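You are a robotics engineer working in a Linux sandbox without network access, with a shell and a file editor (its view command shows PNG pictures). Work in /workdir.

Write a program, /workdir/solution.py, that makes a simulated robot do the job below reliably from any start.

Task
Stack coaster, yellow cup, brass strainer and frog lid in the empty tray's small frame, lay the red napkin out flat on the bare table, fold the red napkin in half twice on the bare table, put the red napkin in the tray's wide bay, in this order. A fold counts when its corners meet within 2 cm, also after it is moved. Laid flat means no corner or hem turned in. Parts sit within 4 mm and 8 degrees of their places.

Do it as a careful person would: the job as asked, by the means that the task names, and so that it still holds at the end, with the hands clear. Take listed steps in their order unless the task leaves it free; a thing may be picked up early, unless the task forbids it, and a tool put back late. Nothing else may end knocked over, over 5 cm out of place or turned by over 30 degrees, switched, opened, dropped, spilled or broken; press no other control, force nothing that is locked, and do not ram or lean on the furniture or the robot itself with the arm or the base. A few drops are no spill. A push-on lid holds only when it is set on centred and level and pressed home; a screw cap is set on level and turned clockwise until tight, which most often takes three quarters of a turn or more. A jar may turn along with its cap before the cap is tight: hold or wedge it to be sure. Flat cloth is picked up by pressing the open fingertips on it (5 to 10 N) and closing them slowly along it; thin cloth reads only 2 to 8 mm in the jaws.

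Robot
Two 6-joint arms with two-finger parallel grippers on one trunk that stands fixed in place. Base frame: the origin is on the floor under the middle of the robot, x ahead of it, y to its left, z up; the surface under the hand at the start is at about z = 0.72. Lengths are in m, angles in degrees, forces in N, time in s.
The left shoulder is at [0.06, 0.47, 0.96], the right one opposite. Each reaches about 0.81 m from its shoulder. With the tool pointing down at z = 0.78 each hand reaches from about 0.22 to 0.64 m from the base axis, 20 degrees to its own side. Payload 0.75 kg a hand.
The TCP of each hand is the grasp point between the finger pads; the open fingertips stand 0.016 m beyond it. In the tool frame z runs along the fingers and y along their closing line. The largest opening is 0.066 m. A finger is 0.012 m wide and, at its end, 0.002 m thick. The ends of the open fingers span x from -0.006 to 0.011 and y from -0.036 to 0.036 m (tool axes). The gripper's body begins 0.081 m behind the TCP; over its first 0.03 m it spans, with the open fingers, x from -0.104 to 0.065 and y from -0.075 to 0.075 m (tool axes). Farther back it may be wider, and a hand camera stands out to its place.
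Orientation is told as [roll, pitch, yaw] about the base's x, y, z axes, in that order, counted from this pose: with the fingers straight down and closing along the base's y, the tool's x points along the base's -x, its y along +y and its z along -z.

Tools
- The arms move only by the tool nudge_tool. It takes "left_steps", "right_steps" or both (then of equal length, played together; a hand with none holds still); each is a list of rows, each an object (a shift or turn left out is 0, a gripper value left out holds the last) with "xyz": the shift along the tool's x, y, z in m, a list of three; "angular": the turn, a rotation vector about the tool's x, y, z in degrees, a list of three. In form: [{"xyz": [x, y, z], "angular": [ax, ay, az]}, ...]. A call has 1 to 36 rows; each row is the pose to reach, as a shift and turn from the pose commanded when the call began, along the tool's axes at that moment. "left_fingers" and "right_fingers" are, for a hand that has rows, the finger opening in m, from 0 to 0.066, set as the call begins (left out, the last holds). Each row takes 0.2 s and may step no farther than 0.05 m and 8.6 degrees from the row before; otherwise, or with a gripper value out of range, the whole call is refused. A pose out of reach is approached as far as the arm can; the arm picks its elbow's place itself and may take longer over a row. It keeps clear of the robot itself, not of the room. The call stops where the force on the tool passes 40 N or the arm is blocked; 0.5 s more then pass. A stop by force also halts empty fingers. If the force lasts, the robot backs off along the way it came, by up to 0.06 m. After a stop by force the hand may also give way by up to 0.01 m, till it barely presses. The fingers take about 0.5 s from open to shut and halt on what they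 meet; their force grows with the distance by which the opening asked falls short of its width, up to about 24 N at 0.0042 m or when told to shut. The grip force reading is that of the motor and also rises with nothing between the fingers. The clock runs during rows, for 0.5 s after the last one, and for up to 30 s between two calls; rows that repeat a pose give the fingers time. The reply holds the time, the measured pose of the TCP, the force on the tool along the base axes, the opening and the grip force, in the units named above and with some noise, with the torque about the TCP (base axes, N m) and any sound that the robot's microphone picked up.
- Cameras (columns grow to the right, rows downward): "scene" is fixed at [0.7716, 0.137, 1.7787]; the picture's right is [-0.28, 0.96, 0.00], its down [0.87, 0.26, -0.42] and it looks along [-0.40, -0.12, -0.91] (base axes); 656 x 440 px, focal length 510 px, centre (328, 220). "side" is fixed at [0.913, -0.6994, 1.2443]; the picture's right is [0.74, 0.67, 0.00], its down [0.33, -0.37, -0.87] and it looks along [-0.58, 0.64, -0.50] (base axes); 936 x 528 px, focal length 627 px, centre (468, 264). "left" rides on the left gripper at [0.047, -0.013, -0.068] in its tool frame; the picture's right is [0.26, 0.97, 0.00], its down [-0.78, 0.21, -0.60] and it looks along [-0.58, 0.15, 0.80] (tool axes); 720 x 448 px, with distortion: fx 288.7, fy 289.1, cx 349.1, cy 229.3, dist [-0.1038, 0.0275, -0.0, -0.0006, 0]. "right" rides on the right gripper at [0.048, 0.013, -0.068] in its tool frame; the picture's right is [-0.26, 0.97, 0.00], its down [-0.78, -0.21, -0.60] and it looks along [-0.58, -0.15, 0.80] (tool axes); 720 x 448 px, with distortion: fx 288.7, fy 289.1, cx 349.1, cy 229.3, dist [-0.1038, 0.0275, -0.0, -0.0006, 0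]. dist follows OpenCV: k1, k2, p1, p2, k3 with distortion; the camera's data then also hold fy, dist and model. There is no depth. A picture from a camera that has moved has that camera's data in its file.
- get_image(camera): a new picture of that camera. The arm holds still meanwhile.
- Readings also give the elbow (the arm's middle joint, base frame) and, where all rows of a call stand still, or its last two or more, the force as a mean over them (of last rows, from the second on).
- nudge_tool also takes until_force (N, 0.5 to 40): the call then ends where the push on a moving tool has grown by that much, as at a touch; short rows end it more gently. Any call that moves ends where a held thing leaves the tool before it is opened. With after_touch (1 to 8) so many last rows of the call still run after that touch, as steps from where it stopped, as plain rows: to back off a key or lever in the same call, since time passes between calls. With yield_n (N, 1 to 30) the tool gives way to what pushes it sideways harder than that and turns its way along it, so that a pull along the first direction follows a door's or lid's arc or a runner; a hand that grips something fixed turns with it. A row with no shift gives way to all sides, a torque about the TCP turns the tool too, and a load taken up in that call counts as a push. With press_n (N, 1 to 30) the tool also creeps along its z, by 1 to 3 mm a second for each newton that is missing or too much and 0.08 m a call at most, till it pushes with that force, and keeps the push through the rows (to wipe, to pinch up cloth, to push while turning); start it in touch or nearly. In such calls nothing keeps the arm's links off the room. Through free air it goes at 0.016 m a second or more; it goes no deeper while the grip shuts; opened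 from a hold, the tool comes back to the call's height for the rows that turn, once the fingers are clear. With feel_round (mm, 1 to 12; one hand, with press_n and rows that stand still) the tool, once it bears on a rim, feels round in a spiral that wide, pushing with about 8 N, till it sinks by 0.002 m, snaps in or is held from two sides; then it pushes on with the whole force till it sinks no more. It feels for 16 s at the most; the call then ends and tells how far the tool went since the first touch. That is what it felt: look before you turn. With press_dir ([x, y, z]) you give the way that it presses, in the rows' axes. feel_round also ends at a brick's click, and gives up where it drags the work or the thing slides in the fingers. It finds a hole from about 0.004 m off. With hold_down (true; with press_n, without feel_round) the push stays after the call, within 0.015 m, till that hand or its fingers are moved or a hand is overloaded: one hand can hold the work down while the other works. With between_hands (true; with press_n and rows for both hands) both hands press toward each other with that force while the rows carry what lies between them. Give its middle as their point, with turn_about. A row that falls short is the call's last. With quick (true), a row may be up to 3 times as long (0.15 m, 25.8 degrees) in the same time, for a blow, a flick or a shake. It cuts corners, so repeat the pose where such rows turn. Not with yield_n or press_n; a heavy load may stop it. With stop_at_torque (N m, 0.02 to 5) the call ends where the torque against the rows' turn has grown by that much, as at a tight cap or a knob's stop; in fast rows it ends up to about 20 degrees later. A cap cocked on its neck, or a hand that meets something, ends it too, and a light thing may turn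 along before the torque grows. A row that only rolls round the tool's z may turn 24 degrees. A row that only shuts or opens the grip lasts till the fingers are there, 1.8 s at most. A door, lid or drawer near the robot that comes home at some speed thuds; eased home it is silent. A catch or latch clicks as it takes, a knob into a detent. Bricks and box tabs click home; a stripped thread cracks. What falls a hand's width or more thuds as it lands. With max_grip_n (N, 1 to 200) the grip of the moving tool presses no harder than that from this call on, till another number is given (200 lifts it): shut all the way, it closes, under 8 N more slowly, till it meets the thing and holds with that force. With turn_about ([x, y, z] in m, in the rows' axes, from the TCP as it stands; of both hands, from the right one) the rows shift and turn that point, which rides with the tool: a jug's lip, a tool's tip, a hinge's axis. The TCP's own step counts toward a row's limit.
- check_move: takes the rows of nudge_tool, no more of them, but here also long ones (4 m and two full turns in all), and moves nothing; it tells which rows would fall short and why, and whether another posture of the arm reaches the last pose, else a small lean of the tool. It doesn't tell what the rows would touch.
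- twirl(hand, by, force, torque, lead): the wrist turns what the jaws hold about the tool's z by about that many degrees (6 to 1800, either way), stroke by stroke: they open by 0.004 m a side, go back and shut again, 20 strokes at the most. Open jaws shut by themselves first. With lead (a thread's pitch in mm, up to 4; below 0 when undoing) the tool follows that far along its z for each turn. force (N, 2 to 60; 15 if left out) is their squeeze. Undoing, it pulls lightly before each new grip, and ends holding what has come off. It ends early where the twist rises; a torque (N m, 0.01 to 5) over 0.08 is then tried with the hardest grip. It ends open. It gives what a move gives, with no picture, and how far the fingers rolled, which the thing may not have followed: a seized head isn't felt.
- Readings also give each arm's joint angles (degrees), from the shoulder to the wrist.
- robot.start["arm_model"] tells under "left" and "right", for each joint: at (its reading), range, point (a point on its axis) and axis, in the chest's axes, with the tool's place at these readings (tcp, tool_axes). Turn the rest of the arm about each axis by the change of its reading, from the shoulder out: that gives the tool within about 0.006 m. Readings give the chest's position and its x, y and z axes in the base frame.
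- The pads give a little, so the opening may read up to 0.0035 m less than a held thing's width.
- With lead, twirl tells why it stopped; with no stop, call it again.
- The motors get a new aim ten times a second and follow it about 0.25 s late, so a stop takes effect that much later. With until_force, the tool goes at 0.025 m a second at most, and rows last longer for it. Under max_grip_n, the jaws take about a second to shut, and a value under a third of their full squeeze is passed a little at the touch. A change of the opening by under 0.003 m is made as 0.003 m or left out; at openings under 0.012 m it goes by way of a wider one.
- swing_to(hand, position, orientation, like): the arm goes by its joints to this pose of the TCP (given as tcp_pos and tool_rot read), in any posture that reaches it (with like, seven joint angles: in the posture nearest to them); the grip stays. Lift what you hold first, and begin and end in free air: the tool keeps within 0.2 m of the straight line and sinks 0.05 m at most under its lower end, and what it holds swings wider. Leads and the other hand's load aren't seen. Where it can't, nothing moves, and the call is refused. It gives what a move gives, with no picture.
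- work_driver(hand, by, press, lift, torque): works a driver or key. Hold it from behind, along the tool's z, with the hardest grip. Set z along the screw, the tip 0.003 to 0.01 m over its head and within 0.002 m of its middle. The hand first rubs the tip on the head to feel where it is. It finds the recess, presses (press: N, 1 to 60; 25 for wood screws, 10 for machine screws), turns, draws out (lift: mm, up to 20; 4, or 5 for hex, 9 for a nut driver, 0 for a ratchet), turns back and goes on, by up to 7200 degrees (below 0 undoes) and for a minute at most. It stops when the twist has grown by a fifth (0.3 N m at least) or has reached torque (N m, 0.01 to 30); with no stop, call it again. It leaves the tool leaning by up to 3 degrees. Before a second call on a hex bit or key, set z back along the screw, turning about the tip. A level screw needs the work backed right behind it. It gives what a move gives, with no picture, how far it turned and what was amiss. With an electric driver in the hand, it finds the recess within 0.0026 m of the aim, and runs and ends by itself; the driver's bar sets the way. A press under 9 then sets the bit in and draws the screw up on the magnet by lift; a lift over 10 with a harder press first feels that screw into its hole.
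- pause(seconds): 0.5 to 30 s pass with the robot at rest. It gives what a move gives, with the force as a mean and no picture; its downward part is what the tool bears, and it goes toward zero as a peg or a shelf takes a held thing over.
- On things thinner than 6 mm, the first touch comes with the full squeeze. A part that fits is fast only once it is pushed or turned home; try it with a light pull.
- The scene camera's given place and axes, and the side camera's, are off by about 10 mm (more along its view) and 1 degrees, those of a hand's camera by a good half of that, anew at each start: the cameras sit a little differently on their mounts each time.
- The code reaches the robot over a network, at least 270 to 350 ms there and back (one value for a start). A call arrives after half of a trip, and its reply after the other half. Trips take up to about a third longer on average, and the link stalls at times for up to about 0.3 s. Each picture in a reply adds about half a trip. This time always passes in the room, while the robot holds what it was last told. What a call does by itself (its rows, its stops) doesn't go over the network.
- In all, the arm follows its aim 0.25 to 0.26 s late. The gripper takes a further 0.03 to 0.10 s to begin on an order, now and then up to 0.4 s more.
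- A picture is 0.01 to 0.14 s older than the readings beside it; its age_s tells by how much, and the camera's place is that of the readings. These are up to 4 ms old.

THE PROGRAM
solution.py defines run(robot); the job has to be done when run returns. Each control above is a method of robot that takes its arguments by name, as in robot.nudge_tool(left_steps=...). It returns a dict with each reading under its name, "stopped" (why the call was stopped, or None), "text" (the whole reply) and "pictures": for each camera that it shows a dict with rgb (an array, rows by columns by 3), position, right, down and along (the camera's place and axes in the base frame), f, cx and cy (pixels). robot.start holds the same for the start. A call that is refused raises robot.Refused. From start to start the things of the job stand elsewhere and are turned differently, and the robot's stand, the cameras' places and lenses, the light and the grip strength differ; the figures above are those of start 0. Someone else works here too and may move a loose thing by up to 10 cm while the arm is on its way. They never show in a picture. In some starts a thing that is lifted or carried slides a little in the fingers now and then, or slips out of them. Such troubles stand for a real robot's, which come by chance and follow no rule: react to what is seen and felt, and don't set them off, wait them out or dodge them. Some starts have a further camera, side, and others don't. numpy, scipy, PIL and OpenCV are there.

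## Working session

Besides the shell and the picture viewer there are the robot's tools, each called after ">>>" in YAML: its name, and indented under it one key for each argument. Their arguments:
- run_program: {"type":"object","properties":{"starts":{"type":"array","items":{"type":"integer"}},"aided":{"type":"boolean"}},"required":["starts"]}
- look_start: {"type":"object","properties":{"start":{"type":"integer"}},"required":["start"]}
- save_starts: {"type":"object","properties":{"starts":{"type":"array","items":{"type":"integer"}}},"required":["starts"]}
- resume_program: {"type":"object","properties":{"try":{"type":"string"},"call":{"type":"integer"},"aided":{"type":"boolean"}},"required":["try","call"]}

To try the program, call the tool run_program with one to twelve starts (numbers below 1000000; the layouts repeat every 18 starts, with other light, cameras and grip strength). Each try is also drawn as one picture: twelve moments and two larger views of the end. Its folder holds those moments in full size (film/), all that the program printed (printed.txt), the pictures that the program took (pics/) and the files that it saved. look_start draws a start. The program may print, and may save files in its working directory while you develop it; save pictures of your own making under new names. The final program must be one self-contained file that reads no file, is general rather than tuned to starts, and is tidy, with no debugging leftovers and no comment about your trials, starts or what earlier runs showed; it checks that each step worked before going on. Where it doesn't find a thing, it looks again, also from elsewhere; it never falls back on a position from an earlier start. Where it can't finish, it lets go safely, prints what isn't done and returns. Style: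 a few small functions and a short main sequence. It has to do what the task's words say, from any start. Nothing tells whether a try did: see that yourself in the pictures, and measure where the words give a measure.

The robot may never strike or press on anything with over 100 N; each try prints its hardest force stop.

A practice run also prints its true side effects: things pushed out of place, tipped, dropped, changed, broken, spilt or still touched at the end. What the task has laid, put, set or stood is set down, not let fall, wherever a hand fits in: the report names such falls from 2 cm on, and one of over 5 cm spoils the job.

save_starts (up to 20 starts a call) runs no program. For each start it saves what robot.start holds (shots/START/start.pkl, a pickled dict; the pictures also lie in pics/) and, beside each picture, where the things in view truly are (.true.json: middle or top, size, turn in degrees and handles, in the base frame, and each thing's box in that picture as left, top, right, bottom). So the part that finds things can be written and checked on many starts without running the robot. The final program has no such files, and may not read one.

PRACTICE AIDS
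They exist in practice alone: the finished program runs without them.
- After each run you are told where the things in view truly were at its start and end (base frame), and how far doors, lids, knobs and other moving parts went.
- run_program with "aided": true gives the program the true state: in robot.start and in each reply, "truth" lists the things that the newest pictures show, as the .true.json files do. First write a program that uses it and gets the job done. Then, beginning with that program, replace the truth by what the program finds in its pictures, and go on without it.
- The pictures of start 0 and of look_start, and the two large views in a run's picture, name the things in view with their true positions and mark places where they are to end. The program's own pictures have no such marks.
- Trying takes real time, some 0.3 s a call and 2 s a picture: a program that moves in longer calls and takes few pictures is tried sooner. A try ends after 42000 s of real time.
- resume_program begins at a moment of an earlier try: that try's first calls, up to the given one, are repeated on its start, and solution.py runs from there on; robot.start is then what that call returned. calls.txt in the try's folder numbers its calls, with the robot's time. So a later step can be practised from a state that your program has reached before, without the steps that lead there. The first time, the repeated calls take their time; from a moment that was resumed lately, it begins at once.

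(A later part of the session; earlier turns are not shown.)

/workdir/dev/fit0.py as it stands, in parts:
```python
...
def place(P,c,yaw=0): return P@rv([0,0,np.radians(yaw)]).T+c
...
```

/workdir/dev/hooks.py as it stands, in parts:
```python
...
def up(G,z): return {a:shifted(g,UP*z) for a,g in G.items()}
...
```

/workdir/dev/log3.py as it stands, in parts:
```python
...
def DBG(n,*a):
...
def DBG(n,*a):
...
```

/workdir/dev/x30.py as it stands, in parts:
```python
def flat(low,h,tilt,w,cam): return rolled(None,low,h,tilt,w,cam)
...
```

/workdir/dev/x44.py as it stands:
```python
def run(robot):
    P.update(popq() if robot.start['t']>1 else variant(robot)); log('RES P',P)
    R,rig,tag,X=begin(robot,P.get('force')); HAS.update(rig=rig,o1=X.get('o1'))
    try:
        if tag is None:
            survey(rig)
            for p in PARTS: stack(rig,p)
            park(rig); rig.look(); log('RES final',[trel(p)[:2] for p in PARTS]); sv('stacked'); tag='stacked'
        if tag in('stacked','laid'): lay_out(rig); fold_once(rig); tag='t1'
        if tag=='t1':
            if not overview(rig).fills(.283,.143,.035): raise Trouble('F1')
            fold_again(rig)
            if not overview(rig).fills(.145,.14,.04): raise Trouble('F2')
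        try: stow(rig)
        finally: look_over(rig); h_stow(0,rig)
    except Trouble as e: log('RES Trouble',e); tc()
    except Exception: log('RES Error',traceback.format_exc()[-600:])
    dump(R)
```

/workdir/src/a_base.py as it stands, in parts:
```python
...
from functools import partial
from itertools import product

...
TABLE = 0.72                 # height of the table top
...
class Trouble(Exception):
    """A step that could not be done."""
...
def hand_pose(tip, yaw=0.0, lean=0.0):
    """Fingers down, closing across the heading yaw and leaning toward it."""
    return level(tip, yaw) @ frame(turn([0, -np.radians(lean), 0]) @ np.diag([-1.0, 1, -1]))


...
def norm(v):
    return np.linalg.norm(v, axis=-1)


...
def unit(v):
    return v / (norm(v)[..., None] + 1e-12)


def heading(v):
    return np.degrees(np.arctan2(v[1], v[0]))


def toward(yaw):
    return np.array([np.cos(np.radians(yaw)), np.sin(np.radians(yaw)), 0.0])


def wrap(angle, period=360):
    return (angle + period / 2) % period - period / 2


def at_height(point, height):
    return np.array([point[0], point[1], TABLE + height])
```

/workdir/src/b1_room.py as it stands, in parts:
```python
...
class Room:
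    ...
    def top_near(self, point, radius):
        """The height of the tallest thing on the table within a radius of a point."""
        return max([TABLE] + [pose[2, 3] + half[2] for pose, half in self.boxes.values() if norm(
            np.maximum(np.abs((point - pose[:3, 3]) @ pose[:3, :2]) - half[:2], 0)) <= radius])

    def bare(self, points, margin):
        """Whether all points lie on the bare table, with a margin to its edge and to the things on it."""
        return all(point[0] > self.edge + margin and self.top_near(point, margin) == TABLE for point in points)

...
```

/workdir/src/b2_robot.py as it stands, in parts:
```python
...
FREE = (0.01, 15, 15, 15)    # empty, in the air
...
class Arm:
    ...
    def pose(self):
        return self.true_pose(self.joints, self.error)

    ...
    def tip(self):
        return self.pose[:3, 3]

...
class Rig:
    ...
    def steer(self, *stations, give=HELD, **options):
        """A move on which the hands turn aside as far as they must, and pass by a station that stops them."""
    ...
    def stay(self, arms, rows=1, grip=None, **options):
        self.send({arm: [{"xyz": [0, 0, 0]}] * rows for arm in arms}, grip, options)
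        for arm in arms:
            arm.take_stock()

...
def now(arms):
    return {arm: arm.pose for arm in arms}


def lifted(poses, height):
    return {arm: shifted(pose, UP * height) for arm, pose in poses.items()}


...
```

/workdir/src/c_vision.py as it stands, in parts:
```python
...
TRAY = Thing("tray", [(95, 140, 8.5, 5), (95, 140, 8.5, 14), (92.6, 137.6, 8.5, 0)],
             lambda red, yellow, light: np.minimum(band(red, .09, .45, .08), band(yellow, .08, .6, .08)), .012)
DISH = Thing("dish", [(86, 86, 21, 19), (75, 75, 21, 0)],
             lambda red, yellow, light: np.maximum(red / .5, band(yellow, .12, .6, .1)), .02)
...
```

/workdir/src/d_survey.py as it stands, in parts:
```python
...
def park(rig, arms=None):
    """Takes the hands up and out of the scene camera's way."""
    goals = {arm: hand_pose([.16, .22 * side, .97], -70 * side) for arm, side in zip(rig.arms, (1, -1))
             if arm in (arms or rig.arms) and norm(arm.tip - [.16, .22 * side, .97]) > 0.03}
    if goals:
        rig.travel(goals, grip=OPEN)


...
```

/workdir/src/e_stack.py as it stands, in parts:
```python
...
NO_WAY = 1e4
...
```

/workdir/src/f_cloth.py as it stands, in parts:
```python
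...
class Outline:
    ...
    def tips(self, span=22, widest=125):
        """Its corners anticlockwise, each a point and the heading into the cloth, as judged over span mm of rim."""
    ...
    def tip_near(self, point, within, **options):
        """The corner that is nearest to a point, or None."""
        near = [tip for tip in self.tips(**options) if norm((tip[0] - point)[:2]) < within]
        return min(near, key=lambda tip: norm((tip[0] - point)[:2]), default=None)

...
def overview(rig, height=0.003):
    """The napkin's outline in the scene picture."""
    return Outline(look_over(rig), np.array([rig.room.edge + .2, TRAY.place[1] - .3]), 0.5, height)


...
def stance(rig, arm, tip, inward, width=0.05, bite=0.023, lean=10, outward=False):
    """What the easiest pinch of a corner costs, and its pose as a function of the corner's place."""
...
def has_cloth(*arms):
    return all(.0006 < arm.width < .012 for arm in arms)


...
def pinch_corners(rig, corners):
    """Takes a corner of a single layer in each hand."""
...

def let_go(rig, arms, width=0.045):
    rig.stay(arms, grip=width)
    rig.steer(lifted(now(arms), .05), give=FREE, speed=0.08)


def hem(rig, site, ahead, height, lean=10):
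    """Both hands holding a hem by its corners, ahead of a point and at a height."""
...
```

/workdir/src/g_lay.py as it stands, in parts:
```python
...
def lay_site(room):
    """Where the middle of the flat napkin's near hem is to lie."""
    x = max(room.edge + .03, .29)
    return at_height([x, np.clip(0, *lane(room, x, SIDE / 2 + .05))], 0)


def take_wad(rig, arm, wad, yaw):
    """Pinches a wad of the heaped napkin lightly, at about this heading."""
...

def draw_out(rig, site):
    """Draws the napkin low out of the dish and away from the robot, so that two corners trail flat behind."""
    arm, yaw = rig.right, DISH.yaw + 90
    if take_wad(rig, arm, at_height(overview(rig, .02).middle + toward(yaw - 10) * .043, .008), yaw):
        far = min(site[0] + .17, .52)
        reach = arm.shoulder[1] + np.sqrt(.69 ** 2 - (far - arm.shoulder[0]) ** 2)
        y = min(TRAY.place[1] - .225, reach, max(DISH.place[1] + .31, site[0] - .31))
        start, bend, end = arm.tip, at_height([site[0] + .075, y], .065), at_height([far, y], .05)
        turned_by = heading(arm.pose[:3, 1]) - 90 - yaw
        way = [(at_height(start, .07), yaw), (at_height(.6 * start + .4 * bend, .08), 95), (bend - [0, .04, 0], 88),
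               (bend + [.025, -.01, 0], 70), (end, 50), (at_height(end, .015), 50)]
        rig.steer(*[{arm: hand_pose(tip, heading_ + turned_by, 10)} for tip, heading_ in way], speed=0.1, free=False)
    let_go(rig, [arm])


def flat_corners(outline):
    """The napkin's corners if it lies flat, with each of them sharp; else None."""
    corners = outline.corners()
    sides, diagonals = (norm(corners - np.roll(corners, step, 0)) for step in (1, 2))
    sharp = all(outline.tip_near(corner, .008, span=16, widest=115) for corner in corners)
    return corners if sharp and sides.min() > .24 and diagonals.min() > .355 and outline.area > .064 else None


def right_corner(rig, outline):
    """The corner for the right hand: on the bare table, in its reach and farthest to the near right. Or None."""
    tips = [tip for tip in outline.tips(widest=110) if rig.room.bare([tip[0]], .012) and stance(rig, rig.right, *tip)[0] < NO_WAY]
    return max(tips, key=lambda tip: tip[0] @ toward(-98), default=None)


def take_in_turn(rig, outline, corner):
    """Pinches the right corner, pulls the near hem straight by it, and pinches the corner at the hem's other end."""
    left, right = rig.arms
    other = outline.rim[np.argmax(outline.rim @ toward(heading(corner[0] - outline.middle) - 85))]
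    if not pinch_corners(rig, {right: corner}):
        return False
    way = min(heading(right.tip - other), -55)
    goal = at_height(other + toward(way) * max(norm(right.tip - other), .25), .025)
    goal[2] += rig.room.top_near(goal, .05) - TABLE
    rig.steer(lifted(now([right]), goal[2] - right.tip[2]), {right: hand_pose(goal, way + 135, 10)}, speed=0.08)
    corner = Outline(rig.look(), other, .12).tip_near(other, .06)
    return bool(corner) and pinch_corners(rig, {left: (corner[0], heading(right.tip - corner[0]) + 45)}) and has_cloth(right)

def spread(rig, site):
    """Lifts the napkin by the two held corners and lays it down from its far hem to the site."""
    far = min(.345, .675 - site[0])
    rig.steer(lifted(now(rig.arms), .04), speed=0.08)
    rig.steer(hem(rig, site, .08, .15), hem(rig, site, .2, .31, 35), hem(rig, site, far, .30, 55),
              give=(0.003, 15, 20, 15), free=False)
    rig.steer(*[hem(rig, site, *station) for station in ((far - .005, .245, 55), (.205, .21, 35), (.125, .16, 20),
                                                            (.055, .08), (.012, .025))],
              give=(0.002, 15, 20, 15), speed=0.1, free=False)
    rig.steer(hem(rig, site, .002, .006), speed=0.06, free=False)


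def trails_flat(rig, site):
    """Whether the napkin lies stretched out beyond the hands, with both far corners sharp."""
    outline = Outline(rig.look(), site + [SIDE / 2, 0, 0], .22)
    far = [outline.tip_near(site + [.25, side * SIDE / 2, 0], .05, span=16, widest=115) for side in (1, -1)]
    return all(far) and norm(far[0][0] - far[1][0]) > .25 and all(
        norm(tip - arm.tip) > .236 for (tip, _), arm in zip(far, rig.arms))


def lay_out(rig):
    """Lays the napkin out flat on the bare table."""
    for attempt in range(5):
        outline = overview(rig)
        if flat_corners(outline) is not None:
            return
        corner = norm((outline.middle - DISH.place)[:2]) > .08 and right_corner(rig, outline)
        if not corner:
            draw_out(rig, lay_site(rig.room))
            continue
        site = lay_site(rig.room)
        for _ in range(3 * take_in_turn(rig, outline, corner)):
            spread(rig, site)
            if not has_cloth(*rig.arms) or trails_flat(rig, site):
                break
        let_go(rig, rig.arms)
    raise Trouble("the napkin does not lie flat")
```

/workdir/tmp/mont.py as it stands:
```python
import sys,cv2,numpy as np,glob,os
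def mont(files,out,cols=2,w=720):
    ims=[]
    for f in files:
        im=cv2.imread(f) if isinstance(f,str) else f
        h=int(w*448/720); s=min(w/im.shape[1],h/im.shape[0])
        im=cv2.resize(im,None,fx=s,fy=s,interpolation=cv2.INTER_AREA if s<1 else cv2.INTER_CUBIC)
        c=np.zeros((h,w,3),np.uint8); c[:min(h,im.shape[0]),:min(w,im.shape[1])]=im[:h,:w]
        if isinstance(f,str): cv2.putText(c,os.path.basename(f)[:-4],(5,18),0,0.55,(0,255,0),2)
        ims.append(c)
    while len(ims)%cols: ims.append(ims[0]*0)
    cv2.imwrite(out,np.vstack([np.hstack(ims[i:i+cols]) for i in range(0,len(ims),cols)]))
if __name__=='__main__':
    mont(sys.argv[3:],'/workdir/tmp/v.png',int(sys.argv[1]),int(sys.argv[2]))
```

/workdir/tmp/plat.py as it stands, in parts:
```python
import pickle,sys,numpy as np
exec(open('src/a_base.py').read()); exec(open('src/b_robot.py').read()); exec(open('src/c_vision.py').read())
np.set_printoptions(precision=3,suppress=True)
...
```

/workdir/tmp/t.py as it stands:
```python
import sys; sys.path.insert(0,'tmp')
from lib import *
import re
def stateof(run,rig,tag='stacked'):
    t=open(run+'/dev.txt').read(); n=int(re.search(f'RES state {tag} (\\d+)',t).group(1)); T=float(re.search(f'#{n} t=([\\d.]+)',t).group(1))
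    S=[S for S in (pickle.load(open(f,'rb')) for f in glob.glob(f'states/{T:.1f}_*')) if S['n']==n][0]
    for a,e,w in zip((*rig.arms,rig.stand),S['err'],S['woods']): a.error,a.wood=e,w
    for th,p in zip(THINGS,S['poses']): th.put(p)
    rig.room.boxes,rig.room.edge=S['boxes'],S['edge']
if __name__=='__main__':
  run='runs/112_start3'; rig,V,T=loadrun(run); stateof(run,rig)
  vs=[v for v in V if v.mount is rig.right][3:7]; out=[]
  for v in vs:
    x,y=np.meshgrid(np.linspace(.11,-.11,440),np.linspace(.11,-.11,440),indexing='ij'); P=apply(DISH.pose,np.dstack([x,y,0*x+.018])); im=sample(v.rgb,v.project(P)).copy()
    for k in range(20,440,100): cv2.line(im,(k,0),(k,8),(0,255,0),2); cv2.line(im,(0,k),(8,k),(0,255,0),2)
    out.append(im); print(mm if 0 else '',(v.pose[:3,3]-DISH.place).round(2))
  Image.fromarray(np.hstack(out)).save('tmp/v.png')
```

```bash
cd /workdir && for d in 160_start65 167_start67 167_start69 167_start72 167_start73 203_start79 203_start82 167_start74 167_start75 160_start56; do echo "== $d"; grep ^RES runs/$d/dev.txt | sed -n '/heap/,/RES laid/p' | grep -E "sweep|spread|overview|Trouble|laid" | sed -E "s/RES +//; s/array|\.,|\.\]|[][()',]/ /g; s/hd[^ ]* t[^ ]*//; s/ +/ /g" | head -14 | cut -c1-100; done
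```

```text
== 160_start65
overview 0.0279 157 231 -14 0.77 142 175 133 186 0.4 0.755 
overview 0.0273 154 228 -14 0.78 143 174 132 181 0.4 0.755 
overview 0.029 154 258 -11 0.73 118 199 138 227 0.42 0.756 
sweep True r 0.0087 2 1 -2 
sweep True l 0.0014 0 -4 1 13 1 -7 
spread 246 68 263 259 313 233 0.58 0.754 
spread 249 71 257 269 319 233 0.59 0.759 
spread 249 71 266 270 319 237 0.62 0.751 
overview 0.0452 263 264 -28 0.65 259 259 109 262 0.64 0.751 
sweep True r 0.0016 3 -1 -1 18 -4 -6 
overview 0.048 253 273 -31 0.69 264 268 124 252 0.66 0.764 
sweep True r 0.0016 1 0 -2 15 -3 5 
lay_out Trouble the napkin does not lie flat
Trouble the napkin does not lie flat
== 167_start67
overview 0.0282 151 245 -16 0.76 78 203 135 236 0.41 0.762 
sweep True r 0.0022 2 5 -2 17 0 -6 
sweep True l 0.002 2 -2 0 6 2 -14 
spread 260 116 273 262 326 310 0.68 0.751 
spread 263 141 276 263 346 314 0.72 0.748 
spread 262 143 276 263 346 316 0.72 0.748 
overview 0.0544 270 272 -23 0.74 264 259 142 271 0.75 0.748 
sweep True r 0.002 -2 8 -2 11 -2 -3 
sweep True l 0.0019 -6 -5 -1 13 1 -14 
spread 258 235 276 262 375 353 0.86 0.744 
spread 260 235 276 261 375 354 0.87 0.742 
spread 261 235 276 266 378 355 0.88 0.741 
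overview 0.0674 274 278 -6 0.88 265 254 245 272 0.92 0.741 
laid 0 1 2 3 270 262 242 276 381 361 11 1 1 1 0.92 0.741 
== 167_start69
overview 0.0299 169 248 -27 0.71 130 216 129 205 0.43 0.758 
sweep True r 0.0017 -1 3 -2 16 0 -4 
sweep True l 0.0021 5 -6 -2 6 0 -12 
spread 259 116 273 267 331 306 0.73 0.747 
spread 259 129 271 267 337 308 0.73 0.745 
spread 259 129 271 267 337 308 0.73 0.745 
overview 0.0543 264 268 -24 0.77 263 259 133 261 0.74 0.745 
sweep True r 0.0021 -1 3 -2 16 0 -4 
sweep True l 0.0017 4 -3 -2 12 -1 -25 
spread 258 87 272 265 317 292 0.62 0.761 
spread 259 88 273 266 318 293 0.62 0.76 
spread 260 95 274 265 324 295 0.64 0.76 
overview 0.0493 265 272 -26 0.69 266 254 115 265 0.68 0.746 
overview 0.0504 225 267 2 0.84 213 265 161 256 0.69 0.756 
== 167_start72
overview 0.0291 174 233 -33 0.72 123 169 149 208 0.42 0.76 
sweep True r 0.0019 1 -1 -3 8 -1 -16 
sweep True l 0.0015 -1 -5 2 16 -5 -8 
spread 266 255 255 257 382 348 0.88 0.745 
overview 0.0673 265 282 2 0.9 264 254 257 255 0.92 0.736 
sweep True r 0.0019 2 -1 -4 19 3 -25 
sweep True l 0.0015 -2 -5 1 9 1 1 
spread 264 259 249 260 383 345 0.85 0.748 
spread 263 260 250 260 385 344 0.85 0.746 
spread 263 261 250 259 385 345 0.85 0.746 
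overview 0.0665 264 283 -4 0.89 263 252 250 259 0.92 0.738 
overview 0.0608 238 279 0 0.92 216 264 233 247 0.82 0.75 
sweep True r 0.0023 0 1 -3 23 4 -15 
sweep True l 0.0015 -1 -9 1 13 -1 -9 
== 167_start73
overview 0.0296 200 217 -28 0.68 100 201 197 189 0.44 0.756 
overview 0.0328 210 243 44 0.64 200 235 231 47 0.48 0.765 
sweep True r 0.0021 2 1 -2 26 3 -13 
sweep True l 0.0014 -1 -2 -1 17 -1 -3 
spread 275 259 221 263 376 341 0.77 0.752 
spread 276 260 221 274 380 347 0.81 0.75 
spread 276 262 227 275 381 352 0.83 0.749 
overview 0.0643 268 274 -5 0.88 270 256 228 266 0.89 0.743 
overview 0.0661 267 272 1 0.91 256 264 259 229 0.9 0.739 
sweep True r 0.0021 1 5 -3 20 4 -5 
sweep True l 0.0016 1 -4 -2 13 1 -15 
spread 251 259 248 269 376 351 0.87 0.745 
spread 257 260 249 272 379 355 0.89 0.742 
spread 258 262 248 273 380 356 0.88 0.743 
== 203_start79
overview 0.0251 172 204 -37 0.72 86 171 169 175 0.38 0.764 
sweep True r 0.0051 1 4 -2 18 2 -23 
sweep True l 0.0012 1 -7 0 27 5 -18 
spread 261 262 256 273 381 364 0.86 0.747 
spread 261 263 257 276 381 367 0.86 0.747 
spread 262 264 257 276 380 368 0.87 0.748 
overview 0.0669 269 277 2 0.9 267 245 248 273 0.92 0.74 
laid 1 2 3 0 274 255 267 276 372 386 9 19 6 4 0.92 0.74 
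== 203_start82
overview 0.0303 187 204 -30 0.79 114 158 179 207 0.43 0.753 
sweep True r 0.0014 -1 -3 -2 6 3 -13 
sweep True l 0.0017 5 -6 0 18 -10 -5 
spread 251 260 268 270 382 359 0.89 0.743 
spread 252 262 268 272 385 360 0.9 0.743 
spread 251 261 268 273 384 360 0.89 0.743 
overview 0.0678 266 284 6 0.9 249 254 264 270 0.93 0.737 
laid 1 2 3 0 264 265 273 273 371 389 3 8 4 5 0.93 0.737 
== 167_start74
overview 0.0301 177 211 -17 0.81 133 194 173 195 0.44 0.76 
sweep True r 0.0015 6 4 2 1 -1 -25 
overview 0.0432 224 265 -18 0.73 201 211 264 134 0.61 0.753 
sweep True r 0.0015 1 -2 -1 15 1 -2 
sweep True l 0.0021 -2 -6 -1 1 1 -19 
overview 0.052 260 267 -13 0.75 153 258 268 216 0.72 0.75 
overview 0.0259 169 285 -2 0.54 72 282 61 259 0.39 0.768 
sweep True r 0.0027 6 7 2 -8 -19 17 
overview 0.027 168 294 10 0.55 67 218 187 257 0.4 0.764 
sweep True r 0.0017 7 1 1 30 -27 -24 10 3 -20 
overview 0.0258 156 291 42 0.57 69 285 60 269 0.39 0.761 
shake_out Trouble no clear way for the arms
lay_out Trouble no clear way for the arms
Trouble no clear way for the arms
== 167_start75
overview 0.0298 185 216 -33 0.75 96 149 174 217 0.43 0.754 
sweep True r 0.0018 1 2 -2 21 -1 -4 
overview 0.047 235 241 0 0.83 218 238 201 184 0.65 0.749 
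overview 0.0319 177 281 -13 0.64 207 160 279 56 0.45 0.765 
overview 0.0187 159 177 0 0.67 158 171 117 119 0.29 0.765 
overview 0.0207 132 214 0 0.73 111 215 63 170 0.31 0.766 
sweep True r 0.0034 7 5 0 21 2 -28 
overview 0.0206 136 208 31 0.73 116 195 74 179 0.31 0.765 
sweep True r 0.0015 5 2 1 31 22 -16 
sweep True l 0.0024 5 -5 1 24 17 -7 
spread 207 239 171 171 277 276 0.68 0.753 
spread 207 257 200 176 303 285 0.75 0.748 
spread 228 267 201 141 254 322 0.73 0.746 
overview 0.0501 264 267 37 0.71 123 271 263 199 0.71 0.748 
== 160_start56
overview 0.0288 158 237 -15 0.77 133 196 141 198 0.41 0.756 
sweep True r 0.0019 5 -1 -2 16 0 -9 
overview 0.0515 239 273 -34 0.79 201 271 214 222 0.71 0.753 
overview 0.05 236 268 -35 0.79 197 266 211 221 0.71 0.753 
overview 0.0415 230 256 30 0.7 253 147 206 191 0.59 0.75 
sweep True r 0.0015 6 0 -3 20 -1 -23 
overview 0.05 240 270 -44 0.77 156 268 228 227 0.69 0.759 
overview 0.0485 235 266 -44 0.78 153 264 223 223 0.69 0.759 
lay_out Trouble the napkin does not lie flat
Trouble the napkin does not lie flat
```

```bash
cd /workdir && python3 tmp/ev.py 203 '79 80 81 82 86 88 89' trails '0 -1' scene 0 5 '(130,60,470,380)'
```

```text
(no output)
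```

View /workdir/tmp/v.png

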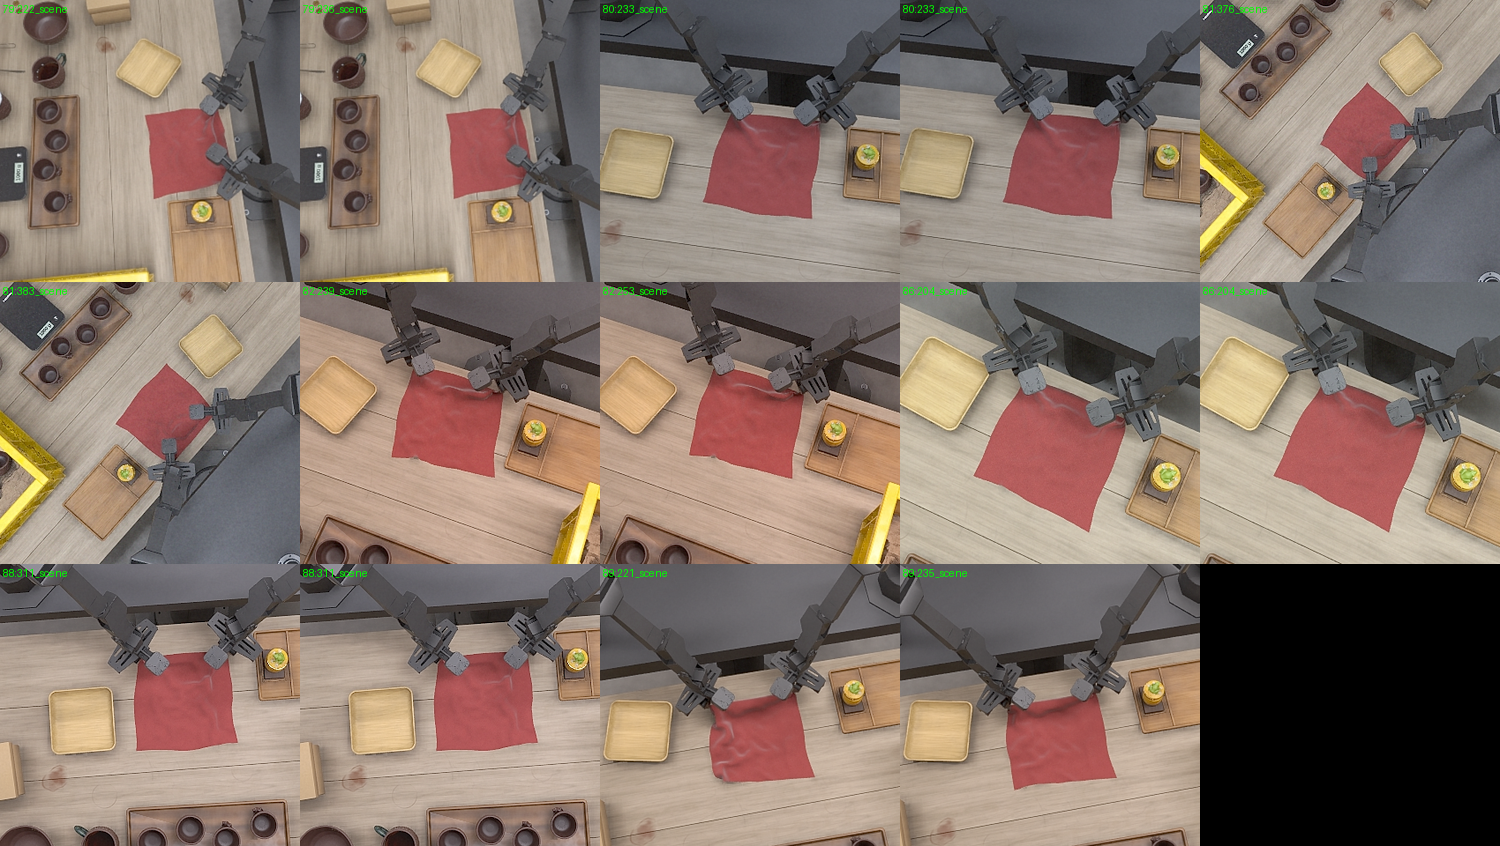

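```bash
cd /workdir && cp -r src bak/src_203
python3 - <<'E'
import re
s=open('src/g_lay.py').read()
a=s.index('def draw_out'); b=s.index('def spread'); c=s.index('def lay_out')
new='''def draw_out(rig, site):
    """Draws the heap low out of the dish and round a bend, hand after hand, so that two corners trail flat."""
    yaw = DISH.yaw + 90
    wad = at_height(overview(rig, .02).middle + toward(yaw - 10) * .043, .075)
    bend = at_height([site[0] + .075, min(TRAY.place[1] - .225, DISH.place[1] + .39)], .065)
    way = [*zip(np.linspace(wad, bend - [0, .04, 0], 7), np.linspace(yaw, 88, 7)),
           (bend + [.025, -.01, 0], 70), (bend + [.095, 0, -.015], 50)]
    for arm, about in ((rig.right, 0), (rig.left, -180)):
        part = [(tip, yaw) for tip, yaw in way if norm((tip - arm.shoulder)[:2]) < .7]
        if len(part) < 2 or not take_wad(rig, arm, at_height(part[0][0], .008), part[0][1] + about):
            return
        twist, way = heading(arm.pose[:3, 1]) - 90 - part[0][1], way[len(part) - 1:]
        part.append((at_height(part[-1][0], .015), part[-1][1]))
        rig.steer(*[{arm: hand_pose(tip, yaw + twist, 10)} for tip, yaw in part], speed=0.1, free=False)
        let_go(rig, [arm])
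        park(rig)


def lies_flat(room, outline):
    """Whether the napkin lies square to the robot on the bare table, stretched out and with four sharp corners."""
    corners = outline.corners()
    sides, diagonals = (norm(corners - np.roll(corners, step, 0)) for step in (1, 2))
    return (sides.min() > .24 and diagonals.min() > .355 and outline.area > .064 and room.bare(corners, 0)
            and abs(heading(corners[2:].sum(0) - corners[:2].sum(0))) < 12
            and all(outline.tip_near(corner, .008, span=16, widest=115) for corner in corners))


def in_reach(rig, arm, outline):
    """The corners of the outline that a hand can pinch."""
    return [tip for tip in outline.tips(widest=115) if rig.room.bare([tip[0]], .012) and stance(rig, arm, *tip)[0] < NO_WAY]


def tug(rig, outline, way):
    """Pulls the corner on one side of the napkin outward, which opens it up. False if there is none to pull."""
    arm, edge = rig.left if way > 0 else rig.right, rig.room.edge
    for corner in sorted(in_reach(rig, arm, outline), key=lambda tip: -tip[0] @ toward(way)):
        out = unit(corner[0] - outline.middle)
        goal = np.clip(outline.middle + .26 * out, [edge + .02, DISH.place[1], 0], [edge + .42, TRAY.place[1] - .15, 1])
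        if out @ toward(way) > .6 and (goal - corner[0]) @ out > .03:
            goal[2] = min(rig.room.top_near(goal, .05), TABLE + .03) + .02
            if pinch_corners(rig, {arm: corner}):
                rig.steer(lifted(now([arm]), goal[2] - arm.tip[2]), {arm: hand_pose(goal, heading(-out), 10)}, speed=0.08)
            return True
    return False


def near_hem(rig, outline):
    """The corners at both ends of a hem that faces the robot, one for each hand; or None."""
    options = []
    for pair in product(*(in_reach(rig, arm, outline) for arm in rig.arms)):
        chord = pair[1][0] - pair[0][0]
        first, last = (np.argmin(norm(outline.rim - tip)) for tip, _ in pair)
        rim = np.roll(outline.rim, -first, 0)[:(last - first) % len(outline.rim) + 1]
        bulge, askew = np.abs(np.cross(rim - rim[0], unit(chord))).max(), abs(wrap(heading(chord) + 90))
        if .17 < norm(chord) < .29 and bulge < .045 and askew < 55 and outline.area > .036:
            options.append((norm(chord) - bulge - askew / 1000, dict(zip(rig.arms, pair))))
    return max(options, key=lambda option: option[0], default=(0, None))[1]


'''
end='''def lay_out(rig):
    """Lays the napkin out flat on the bare table."""
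    ways, laid = cycle((-65, 130, 50, -130)), False
    for attempt in range(14):
        outline, site = overview(rig), lay_site(rig.room)
        if lies_flat(rig.room, outline):
            return
        corners, laid = not laid and near_hem(rig, outline), False
        DBG('hem', corners)
        with suppress(Trouble):
            if norm((outline.middle - DISH.place)[:2]) < .15:
                draw_out(rig, site)
            elif not corners:
                any(tug(rig, outline, next(ways)) for _ in range(4))
            elif laid := pinch_corners(rig, corners):
                spread(rig, site)
                if has_cloth(*rig.arms) and not trails_flat(rig, site):
                    spread(rig, site)
        let_go(rig, rig.arms)
    raise Trouble("the napkin does not lie flat")
'''
open('src/g_lay.py','w').write(s[:a]+new+s[b:c]+end)
s=open('src/a_base.py').read().replace('from itertools import product','from itertools import cycle, product'); open('src/a_base.py','w').write(s)
s=open('src/f_cloth.py').read()
s=s.replace('''def let_go(rig, arms, width=0.045):
    rig.stay(arms, grip=width)
    rig.steer(lifted(now(arms), .05), give=FREE, speed=0.08)
''','''def let_go(rig, arms, width=0.045):
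    """Opens and lifts those of the hands that are not wide open."""
    if arms := [arm for arm in arms if arm.width < .063]:
        rig.stay(arms, grip=width)
        rig.steer(lifted(now(arms), .05), give=FREE, speed=0.08)
''')
open('src/f_cloth.py','w').write(s)
E
grep -n "flat_corners" src/*.py dev/log3.py dev/x44.py; grep -E "^RES|^#(4[5-9]|[5-9][0-9]|10[0-9]) " runs/203_start85/dev.txt | sed -E 's/rt=[0-9]+ //; s/ F\[[^]]*\]//g' | cut -c1-150 | head -75; cat runs/203_start85/printed.txt
```

```text
RES P {'b1': 0.001, 'span': 0.008}
#45 t=98.0 2 {'left_fingers': 0.066} l:[0.3851, 0.3177, 0.7981][0.7, -7.3, -4.4] w0.066  
#46 t=103.0 20 {} l:[0.3808, 0.3359, 0.838][1.8, 0.8, -72.9] w0.066  
#47 pic {'camera': 'left'}
#48 t=108.1 18 {} l:[0.3754, 0.3198, 0.8403][1.1, -1.9, 6.3] w0.066  
#49 pic {'camera': 'left'}
#50 t=112.7 14 {'left_fingers': 0.066} l:[0.5732, 0.232, 0.8508][3.0, -19.5, -28.8] w0.066  
#51 pic {'camera': 'left'}
#52 t=115.0 4 {'left_fingers': 0.066} l:[0.6249, 0.2076, 0.827][2.9, -21.2, -28.7] w0.066  
#53 pic {'camera': 'left'}
#54 t=117.1 3 {} l:[0.6199, 0.2082, 0.7947][3.1, -20.8, -29.3] w0.066  
#55 t=118.6 3 {} l:[0.6186, 0.2088, 0.7718][3.0, -20.3, -29.3] w0.066  
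#56 t=119.7 1 {} l:[0.6211, 0.2068, 0.7714][2.9, -21.1, -29.1] w0.066  
#57 t=121.3 1 {'max_grip_n': 22, 'left_fingers': 0.0} l:[0.6228, 0.2064, 0.772][3.1, -21.4, -29.0] w0.0532  ['left_mean force: [-9.55, 4.74, 2.56]', '
#58 t=122.8 3 {} l:[0.6219, 0.2065, 0.7907][3.1, -21.1, -29.0] w0.0532  
#59 t=125.8 16 {} l:[0.5646, 0.2332, 0.8288][2.7, -21.6, -19.2] w0.0056 stopped in row 6 (left hand): the held thing left the tool; the commanded pose
#60 t=128.9 11 {} l:[0.3826, 0.3211, 0.8117][1.2, -21.3, 10.7] w0.0  
#61 t=135.3 27 {'left_fingers': 0.066} l:[0.1655, 0.2172, 0.9837][3.2, -0.2, -72.6] w0.066  
#62 pic {'camera': 'scene'}
#63 t=140.1 14 {'left_fingers': 0.066} l:[0.5378, 0.1761, 0.8545][1.8, -14.5, -34.9] w0.066  
#64 pic {'camera': 'left'}
#65 t=146.1 22 {'left_fingers': 0.066} l:[0.1667, 0.2158, 0.9869][3.8, -1.9, -73.0] w0.066  
#66 pic {'camera': 'scene'}
#67 t=150.9 14 {'left_fingers': 0.066} l:[0.5382, 0.1792, 0.8508][2.6, -14.3, -34.8] w0.066  
#68 pic {'camera': 'left'}
#69 t=155.4 14 {'left_fingers': 0.066} l:[0.1671, 0.2166, 0.9901][3.4, -1.6, -72.9] w0.066  
#70 pic {'camera': 'scene'}
#71 t=160.1 14 {'left_fingers': 0.066} l:[0.5373, 0.178, 0.8513][2.5, -14.4, -35.0] w0.066  
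#72 pic {'camera': 'left'}
#73 t=166.0 22 {'left_fingers': 0.066} l:[0.1677, 0.2169, 0.989][3.5, -1.8, -73.0] w0.066  
#74 pic {'camera': 'scene'}
#75 t=170.9 14 {'left_fingers': 0.066} l:[0.5365, 0.1807, 0.8496][2.5, -13.9, -34.7] w0.066  
#76 pic {'camera': 'left'}
#77 t=176.8 22 {'left_fingers': 0.066} l:[0.1677, 0.2157, 0.9882][3.8, -1.9, -73.1] w0.066  
#78 pic {'camera': 'scene'}
#79 t=181.7 14 {'left_fingers': 0.066} l:[0.5379, 0.1798, 0.8501][2.3, -14.1, -34.6] w0.066  
#80 pic {'camera': 'left'}
#81 t=187.7 22 {'left_fingers': 0.066} l:[0.1661, 0.2169, 0.9876][3.8, -2.0, -73.2] w0.066  
#82 pic {'camera': 'scene'}
#83 t=192.4 14 {'left_fingers': 0.066} l:[0.538, 0.1796, 0.8499][2.5, -13.9, -34.9] w0.066  
#84 pic {'camera': 'left'}
#85 t=198.4 22 {'left_fingers': 0.066} l:[0.1668, 0.2149, 0.9874][3.8, -1.6, -73.2] w0.066  
#86 pic {'camera': 'scene'}
#87 t=203.2 14 {'left_fingers': 0.066} l:[0.5378, 0.1829, 0.8498][2.4, -14.0, -34.4] w0.066  
#88 pic {'camera': 'left'}
#89 t=205.5 4 {'left_fingers': 0.066} l:[0.5839, 0.1553, 0.8299][2.7, -16.5, -34.7] w0.066  
#90 pic {'camera': 'left'}
#91 t=207.6 3 {} l:[0.5786, 0.1593, 0.7945][3.0, -15.9, -35.2] w0.066  
#92 t=209.1 3 {} l:[0.5766, 0.1588, 0.7726][2.5, -15.4, -35.0] w0.066  
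#93 t=210.2 1 {} l:[0.5757, 0.159, 0.7692][2.6, -15.1, -35.5] w0.066  
#94 t=211.2 1 {} l:[0.5797, 0.1588, 0.7695][2.9, -16.1, -35.2] w0.066  
#95 t=212.6 1 {} l:[0.5796, 0.159, 0.7692][2.8, -16.1, -35.0] w0.066  
#96 t=214.5 1 {'max_grip_n': 22, 'left_fingers': 0.0} l:[0.5793, 0.159, 0.7688][2.6, -16.0, -35.0] w0.0476  ['left_mean force: [-1.75, 0.91, 1.15]', '
#97 t=216.1 3 {} l:[0.58, 0.1592, 0.7893][2.5, -16.0, -34.8] w0.0476  
#98 t=220.2 16 {} l:[0.3834, 0.3176, 0.8197][0.0, -17.4, 11.5] w0.0476  
#99 t=221.3 1 {} l:[0.383, 0.3197, 0.8192][0.5, -16.8, 11.2] w0.0476  
#100 pic {'camera': 'left'}
#101 t=223.1 1 {} l:[0.3818, 0.3228, 0.8128][0.2, -16.8, 11.2] w0.0476  
#102 pic {'camera': 'left'}
#103 t=224.7 1 {} l:[0.3802, 0.3197, 0.8064][0.5, -19.7, 11.2] w0.0476  
#104 t=225.8 1 {} l:[0.3801, 0.3214, 0.8056][0.5, -19.5, 11.1] w0.0476  
#105 t=226.9 1 {} l:[0.3784, 0.3197, 0.805][0.4, -19.4, 11.2] w0.0476  
#106 t=228.0 1 {} l:[0.3799, 0.3205, 0.805][0.6, -19.5, 10.9] w0.0476  
#107 t=229.3 2 {} l:[0.3792, 0.321, 0.7973][0.5, -19.4, 10.9] w0.0476  
#108 t=230.9 1 {'left_fingers': 0.055600000000000004} l:[0.379, 0.3209, 0.797][0.4, -19.3, 11.0] w0.0556  ['left_mean force: [0.8, -1.22, 1.46]', 'rig
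#109 t=232.4 3 {} l:[0.3809, 0.321, 0.8183][0.0, -19.7, 11.1] w0.0556  
RES Trouble the cup does not sit in its place
```

```bash
cd /workdir && for d in runs/{112,123,131,160,167,203}_start*; do n=$(grep -n -m1 "RES final\|state stacked" $d/dev.txt | cut -d: -f1); grep -n "held thing left" $d/dev.txt | sed -E "s/^([0-9]+):(#[0-9]+).* ([lr]):(\[[^]]*\]).*w([0-9.]+) stopped in row ([0-9]+).*/${d#runs\/} line \1 (stack@$n) \2 \3 \4 w\5 row \6/" | cut -c1-120; done; ls -d runs/{112,123,131,160,167,203}_start* | wc -l; grep -h "RES Trouble" runs/{131,160,167,203}_start*/dev.txt | sort | uniq -c
```

```text
112_start12 line 140 (stack@352) #72 l [0.4779, 0.3277, 0.7706] w0.0227 row 3
112_start17 line 309 (stack@235) #158 r [0.4176, -0.091, 0.8153] w0.0 row 11
112_start8 line 200 (stack@359) #105 l [0.5243, 0.1136, 0.8146] w0.0 row 6
112_start9 line 306 (stack@414) #158 r [0.4682, -0.0761, 0.7843] w0.0067 row 1
123_start23 line 274 (stack@329) #143 l [0.3475, 0.2439, 0.841] w0.0 row 7
123_start24 line 186 (stack@318) #94 l [0.3623, 0.0994, 0.7834] w0.0004 row 3
131_start48 line 292 (stack@355) #153 l [0.5286, 0.2356, 0.7897] w0.0 row 6
131_start52 line 87 (stack@289) #41 l [0.5048, 0.1806, 0.7568] w0.0133 row 1
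160_start56 line 244 (stack@303) #125 l [0.4874, 0.1726, 0.7667] w0.0 row 1
167_start69 line 90 (stack@306) #43 l [0.5856, 0.2605, 0.7671] w0.0 row 1
167_start71 line 821 (stack@250) #374 r [0.3947, -0.0562, 0.7411] w0.0151 row 3
167_start71 line 993 (stack@250) #435 r [0.3572, -0.1343, 0.877] w0.0064 row 14
167_start76 line 856 (stack@244) #370 r [0.3869, -0.1288, 0.9047] w0.0017 row 10
203_start84 line 281 (stack@370) #147 l [0.5189, 0.2562, 0.8449] w0.0111 row 10
203_start84 line 315 (stack@370) #164 l [0.5237, 0.2407, 0.8359] w0.0155 row 6
203_start85 line 116 (stack@) #59 l [0.5646, 0.2332, 0.8288] w0.0056 row 6
203_start89 line 199 (stack@252) #104 l [0.2913, 0.1644, 0.7649] w0.0112 row 3
72
      1 RES Trouble F2
      3 RES Trouble cannot find the strainer
      1 RES Trouble cannot reach the cup
      1 RES Trouble f2
      9 RES Trouble no clear way for the arms
      2 RES Trouble the corners do not meet
      1 RES Trouble the cup does not sit in its place
     15 RES Trouble the napkin does not lie flat
      2 RES Trouble the napkin has come unfolded
```

```bash
cd /workdir && grep -E "^RES|^#" runs/203_start93/dev.txt | sed -E 's/rt=[0-9]+ //; s/ F\[[^]]*\]//g; s/t=[0-9.]+ //' | cut -c1-110 | tail -62; cat tmp/cal.py; sed -n 1,60p tmp/lib.py
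```

```text
#111 3 {} l:[0.5624, 0.0411, 0.7656][-1.2, -35.2, -38.3] w0.066  
#112 1 {} l:[0.56, 0.0437, 0.7619][-0.8, -34.5, -38.6] w0.066  
#113 1 {} l:[0.5638, 0.044, 0.7621][-1.0, -35.0, -38.1] w0.066  
#114 1 {'max_grip_n': 22, 'left_fingers': 0.0} l:[0.5651, 0.0436, 0.7622][-1.2, -35.2, -37.9] w0.051  ['left_m
#115 3 {} l:[0.5646, 0.0478, 0.7808][-1.3, -34.8, -37.3] w0.051  
#116 17 {} l:[0.4348, 0.2702, 0.8609][-1.8, -36.1, 15.4] w0.051  
#117 1 {} l:[0.4331, 0.2744, 0.8602][-1.0, -35.6, 15.0] w0.051  
#118 pic {'camera': 'left'}
#119 1 {} l:[0.4288, 0.2703, 0.8554][-0.4, -35.8, 14.7] w0.051  
#120 pic {'camera': 'left'}
#121 4 {} l:[0.4291, 0.2708, 0.8239][0.8, -38.6, 14.0] w0.051  
#122 1 {} l:[0.4271, 0.2687, 0.8231][0.8, -38.8, 14.1] w0.051  
#123 2 {} l:[0.4259, 0.2694, 0.8171][1.2, -38.3, 13.8] w0.051  
#124 1 {} l:[0.4271, 0.268, 0.8263][1.2, -38.2, 13.7] w0.051  
#125 3 {} l:[0.4272, 0.2696, 0.816][0.9, -38.5, 13.9] w0.051  
#126 1 {'left_fingers': 0.059} l:[0.4274, 0.2695, 0.8158][0.5, -38.7, 14.4] w0.059  ['left_mean force: [0.58, 
#127 3 {} l:[0.4285, 0.2697, 0.8357][0.2, -39.1, 14.4] w0.059  
#128 2 {'left_fingers': 0.066} l:[0.428, 0.2705, 0.8645][-0.1, -39.0, 14.5] w0.066  
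#129 26 {} l:[0.4314, 0.2835, 0.8953][-0.4, 0.2, -70.3] w0.066  
#130 pic {'camera': 'left'}
#131 18 {} l:[0.424, 0.2728, 0.8934][0.1, 0.5, 9.3] w0.066  
#132 pic {'camera': 'left'}
#133 10 {'left_fingers': 0.066} l:[0.4119, 0.2842, 0.9082][-0.2, -4.9, -25.9] w0.066  
#134 pic {'camera': 'left'}
#135 4 {'left_fingers': 0.066} l:[0.4239, 0.2763, 0.8558][-0.3, -4.9, -26.0] w0.066  
#136 pic {'camera': 'left'}
#137 2 {} l:[0.4258, 0.2756, 0.8321][-0.1, -4.9, -25.9] w0.066  
#138 3 {} l:[0.4246, 0.2762, 0.8118][-0.1, -4.1, -25.9] w0.066  
#139 1 {} l:[0.4272, 0.2747, 0.8099][-0.1, -5.3, -25.8] w0.066  
#140 1 {'max_grip_n': 22, 'left_fingers': 0.0} l:[0.4258, 0.2751, 0.8082][-0.3, -5.2, -26.2] w0.0485  ['left_m
#141 3 {} l:[0.427, 0.2745, 0.8329][-0.3, -5.7, -26.2] w0.048  
#142 3 {} l:[0.4372, 0.273, 0.8527][-0.5, -5.3, -25.6] w0.048  
#143 1 {} l:[0.4367, 0.2755, 0.8565][0.0, -4.9, -25.4] w0.048  
#144 pic {'camera': 'left'}
#145 1 {} l:[0.4338, 0.275, 0.8492][0.0, -4.4, -25.7] w0.048  
#146 pic {'camera': 'left'}
#147 4 {} l:[0.443, 0.2712, 0.8216][-0.4, -1.9, -25.6] w0.046  
#148 1 {} l:[0.4354, 0.2753, 0.8199][-0.5, -1.0, -25.9] w0.0452  
#149 1 {} l:[0.44, 0.2735, 0.8205][-0.6, -1.4, -25.8] w0.0452  
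#150 1 {} l:[0.4409, 0.2741, 0.8203][-0.3, -1.1, -25.2] w0.0452  
#151 1 {} l:[0.4388, 0.2754, 0.8204][-0.3, -1.2, -25.5] w0.045  
#152 3 {} l:[0.4428, 0.2766, 0.8169][-0.3, -2.3, -25.3] w0.045  
#153 1 {} l:[0.4408, 0.2748, 0.8165][-0.3, -1.2, -25.3] w0.0442  
#154 1 {} l:[0.4379, 0.2761, 0.8163][-0.4, -1.4, -25.8] w0.0442  
#155 1 {} l:[0.4412, 0.2743, 0.8166][-0.4, -1.4, -25.6] w0.0442  
#156 1 {} l:[0.4397, 0.275, 0.8165][-0.5, -1.1, -25.4] w0.044  
#157 2 {} l:[0.4417, 0.2741, 0.8162][-0.4, -1.9, -25.6] w0.044  
#158 1 {} l:[0.4392, 0.2748, 0.8164][-0.3, -1.3, -25.5] w0.044  
#159 2 {} l:[0.4412, 0.2733, 0.8164][-0.3, -1.9, -25.7] w0.044  
#160 1 {'left_fingers': 0.052} l:[0.4413, 0.2732, 0.8168][-0.3, -1.9, -25.7] w0.0517  ['left_mean force: [-0.0
#161 3 {} l:[0.4374, 0.2718, 0.8308][-0.5, -0.7, -26.1] w0.0517  
#162 2 {'left_fingers': 0.066} l:[0.4364, 0.2714, 0.8615][-0.4, -0.6, -26.0] w0.0658  
#163 18 {'left_fingers': 0.066} l:[0.1541, 0.2192, 0.9863][1.1, -0.4, -69.1] w0.0658  
#164 pic {'camera': 'scene'}
#165 18 {} l:[0.4108, 0.2018, 0.9465][-0.3, -18.9, -13.0] w0.0658  
#166 pic {'camera': 'left'}
#167 18 {'left_fingers': 0.066} l:[0.1557, 0.2158, 0.9882][0.5, -0.4, -69.2] w0.0658  
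#168 26 {} r:[0.489, 0.0295, 0.9343][-2.8, -32.1, 62.3] w0.066  
#169 pic {'camera': 'right'}
#170 26 {'right_fingers': 0.066} r:[0.1598, -0.2266, 0.9845][-1.9, 0.5, 65.9] w0.066  
RES Trouble cannot find the strainer
#171 pic {'camera': 'side'}
import sys; sys.path.insert(0,'tmp')
from t import *
import os
def calrun(run):
    rig,V,T=loadrun(run); f=run+'/cal2.pkl'
    if os.path.exists(f):
        S=pickle.load(open(f,'rb'))
        for a,e in zip((*rig.arms,rig.stand),S['err']): a.error=e
        for th,p in zip(THINGS,S['poses']): th.put(p)
        rig.room.boxes,rig.room.edge=S['boxes'],S['edge']
        return rig,V,T
    sc=[v for v in V if v.mount is rig.stand][0]; rig.look=lambda arm=None:sc
    first_look(rig); furnish(rig.room,sc,.035); hv=[v for v in V if v.mount is not rig.stand][:14]
    calibrate(rig,[sc,*hv]); furnish(rig.room,sc,.003)
    pickle.dump(dict(err=[a.error for a in (*rig.arms,rig.stand)],poses=[th.pose for th in THINGS],boxes=rig.room.boxes,edge=rig.room.edge),open(f,'wb'))
    return rig,V,T
if __name__=='__main__': calrun(sys.argv[1])
import sys; sys.path.insert(0,"/workdir/tmp")
import pickle,sys,json,glob,time
for f in sorted(glob.glob('/workdir/src/*.py')): exec(compile(open(f).read(),f,'exec'))
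np.set_printoptions(precision=3,suppress=True,linewidth=200)
def truth(n):
    T={}
    for f in glob.glob(f'/workdir/shots/{n}/pics/*.true.json'):
        for t in json.load(open(f))['things']: T[t['name']]=t
    if 'guest tray' not in T: b=T["tray's wide bay"]['top']; T['guest tray']=dict(centre=[b[0],b[1]-.044,.728],yaw=-90.,foot_top_z=[.72,.736])
    return T
def startof(n): return pickle.load(open(f'/workdir/shots/{n}/start.pkl','rb'))
def furnish_true(room,T):
    t=np.array(T['guest tray']['centre']); d=T['bamboo dish']
    room.put('tray',t,[.095,.14,.008]); room.put('stack',[t[0],t[1]-.0915,.775],[.026,.026,.055])
    room.put('dish',d['centre'],[.086,.086,.011],d['yaw']); room.put('crate',[t[0]+.115+.2,t[1]+.04+.2,.875],[.2,.2,.155])
NAMES={'guest tray':TRAY,'bamboo dish':DISH,'wooden coaster':COASTER,'yellow guest cup':CUP,'brass strainer':STRAINER,'frog lid':LID}
def tpose(t):
    return level([*t['centre'][:2],t['foot_top_z'][0] if 'foot_top_z' in t else TABLE],t['yaw']+90)
def draw(view,things,im=None,s=1):
    im=cv2.resize(view.rgb[...,::-1].copy(),None,fx=s,fy=s,interpolation=cv2.INTER_CUBIC) if im is None else im
    for th in things:
        p=view.project(apply(th.pose,th.hull))
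        if np.abs(p).max()<3000: cv2.polylines(im,[cv2.convexHull(((p+.5)*s*16-8).astype(np.int32))],True,(0,255,0),1,cv2.LINE_AA,4)
    return im
from mont import mont
from PIL import Image
class Fake:
    def __init__(s,start): s.start=start
def loadrun(run):
    start,P=pickle.load(open(run+'/log.pkl','rb')); rig=Rig(Fake(start)); V=[]; T={t['name']:t for t in start.get('truth',[])}
    F=sorted([f for f in glob.glob(run+'/pics/*.png') if '/000_' not in f],key=lambda f:int(f.split('/')[-1].split('_')[0]))[-len(P):]
    for (n,cam,last,pic,tr),f in zip(P,F):
        for a in rig.arms: a.note(last)
        T.update({t['name']:t for t in tr or []})
        m=rig.stand if cam=='scene' else getattr(rig,cam,None)
        if m is None: continue
        v=View({**pic,'rgb':np.array(Image.open(f).convert('RGB'))},m,[a for a in rig.arms if a is not m]); v.n=n; v.f=f; v.T=dict(T); V.append(v)
    return rig,V,T
def loadcal(run,state):
    """views with the calibration of a saved state; each view keeps both hands' poses"""
    S=pickle.load(open(state,'rb')); start,P=pickle.load(open(run+'/log.pkl','rb')); start=dict(start); start['arm_model']=S['model']; rig=Rig(Fake(start)); V=[]
    for a,e,w in zip((*rig.arms,rig.stand),S['err'],S['woods']): a.error,a.wood=e,w
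    for th,p in zip(THINGS,S['poses']): th.put(p)
    rig.room.boxes,rig.room.edge=S['boxes'],S['edge']; T={}
    F=sorted([f for f in glob.glob(run+'/pics/*.png') if '/000_' not in f],key=lambda f:int(f.split('/')[-1].split('_')[0]))[-len(P):]
    for (n,cam,last,pic,tr),f in zip(P,F):
        for a in rig.arms: a.note(last)
        T.update({t['name']:t for t in tr or []})
        m=rig.stand if cam=='scene' else getattr(rig,cam,None)
        if m is None: continue
        v=View({**pic,'rgb':np.array(Image.open(f).convert('RGB'))},m,[a for a in rig.arms if a is not m]); v.n=n; v.f=f; v.T=dict(T); v.hands=[(a.pose,a.width) for a in rig.arms]; V.append(v)
    return rig,V
def statefor(run,tag='stacked'):
    """the state file saved in this run"""
    L=open(run+'/dev.txt').read().split('\n'); i=[k for k,l in enumerate(L) if l.startswith('RES state '+tag)][0]
    import re; t=float(re.search(r't=([\d.]+)',[l for l in L[:i] if l.startswith('#') and ' t=' in l][-1])[1]); n=int(L[i].split()[-1])
    return [f for f in glob.glob(f'/workdir/states/{t:.1f}_*.pkl') if pickle.load(open(f,'rb'))['n']==n][0]
```

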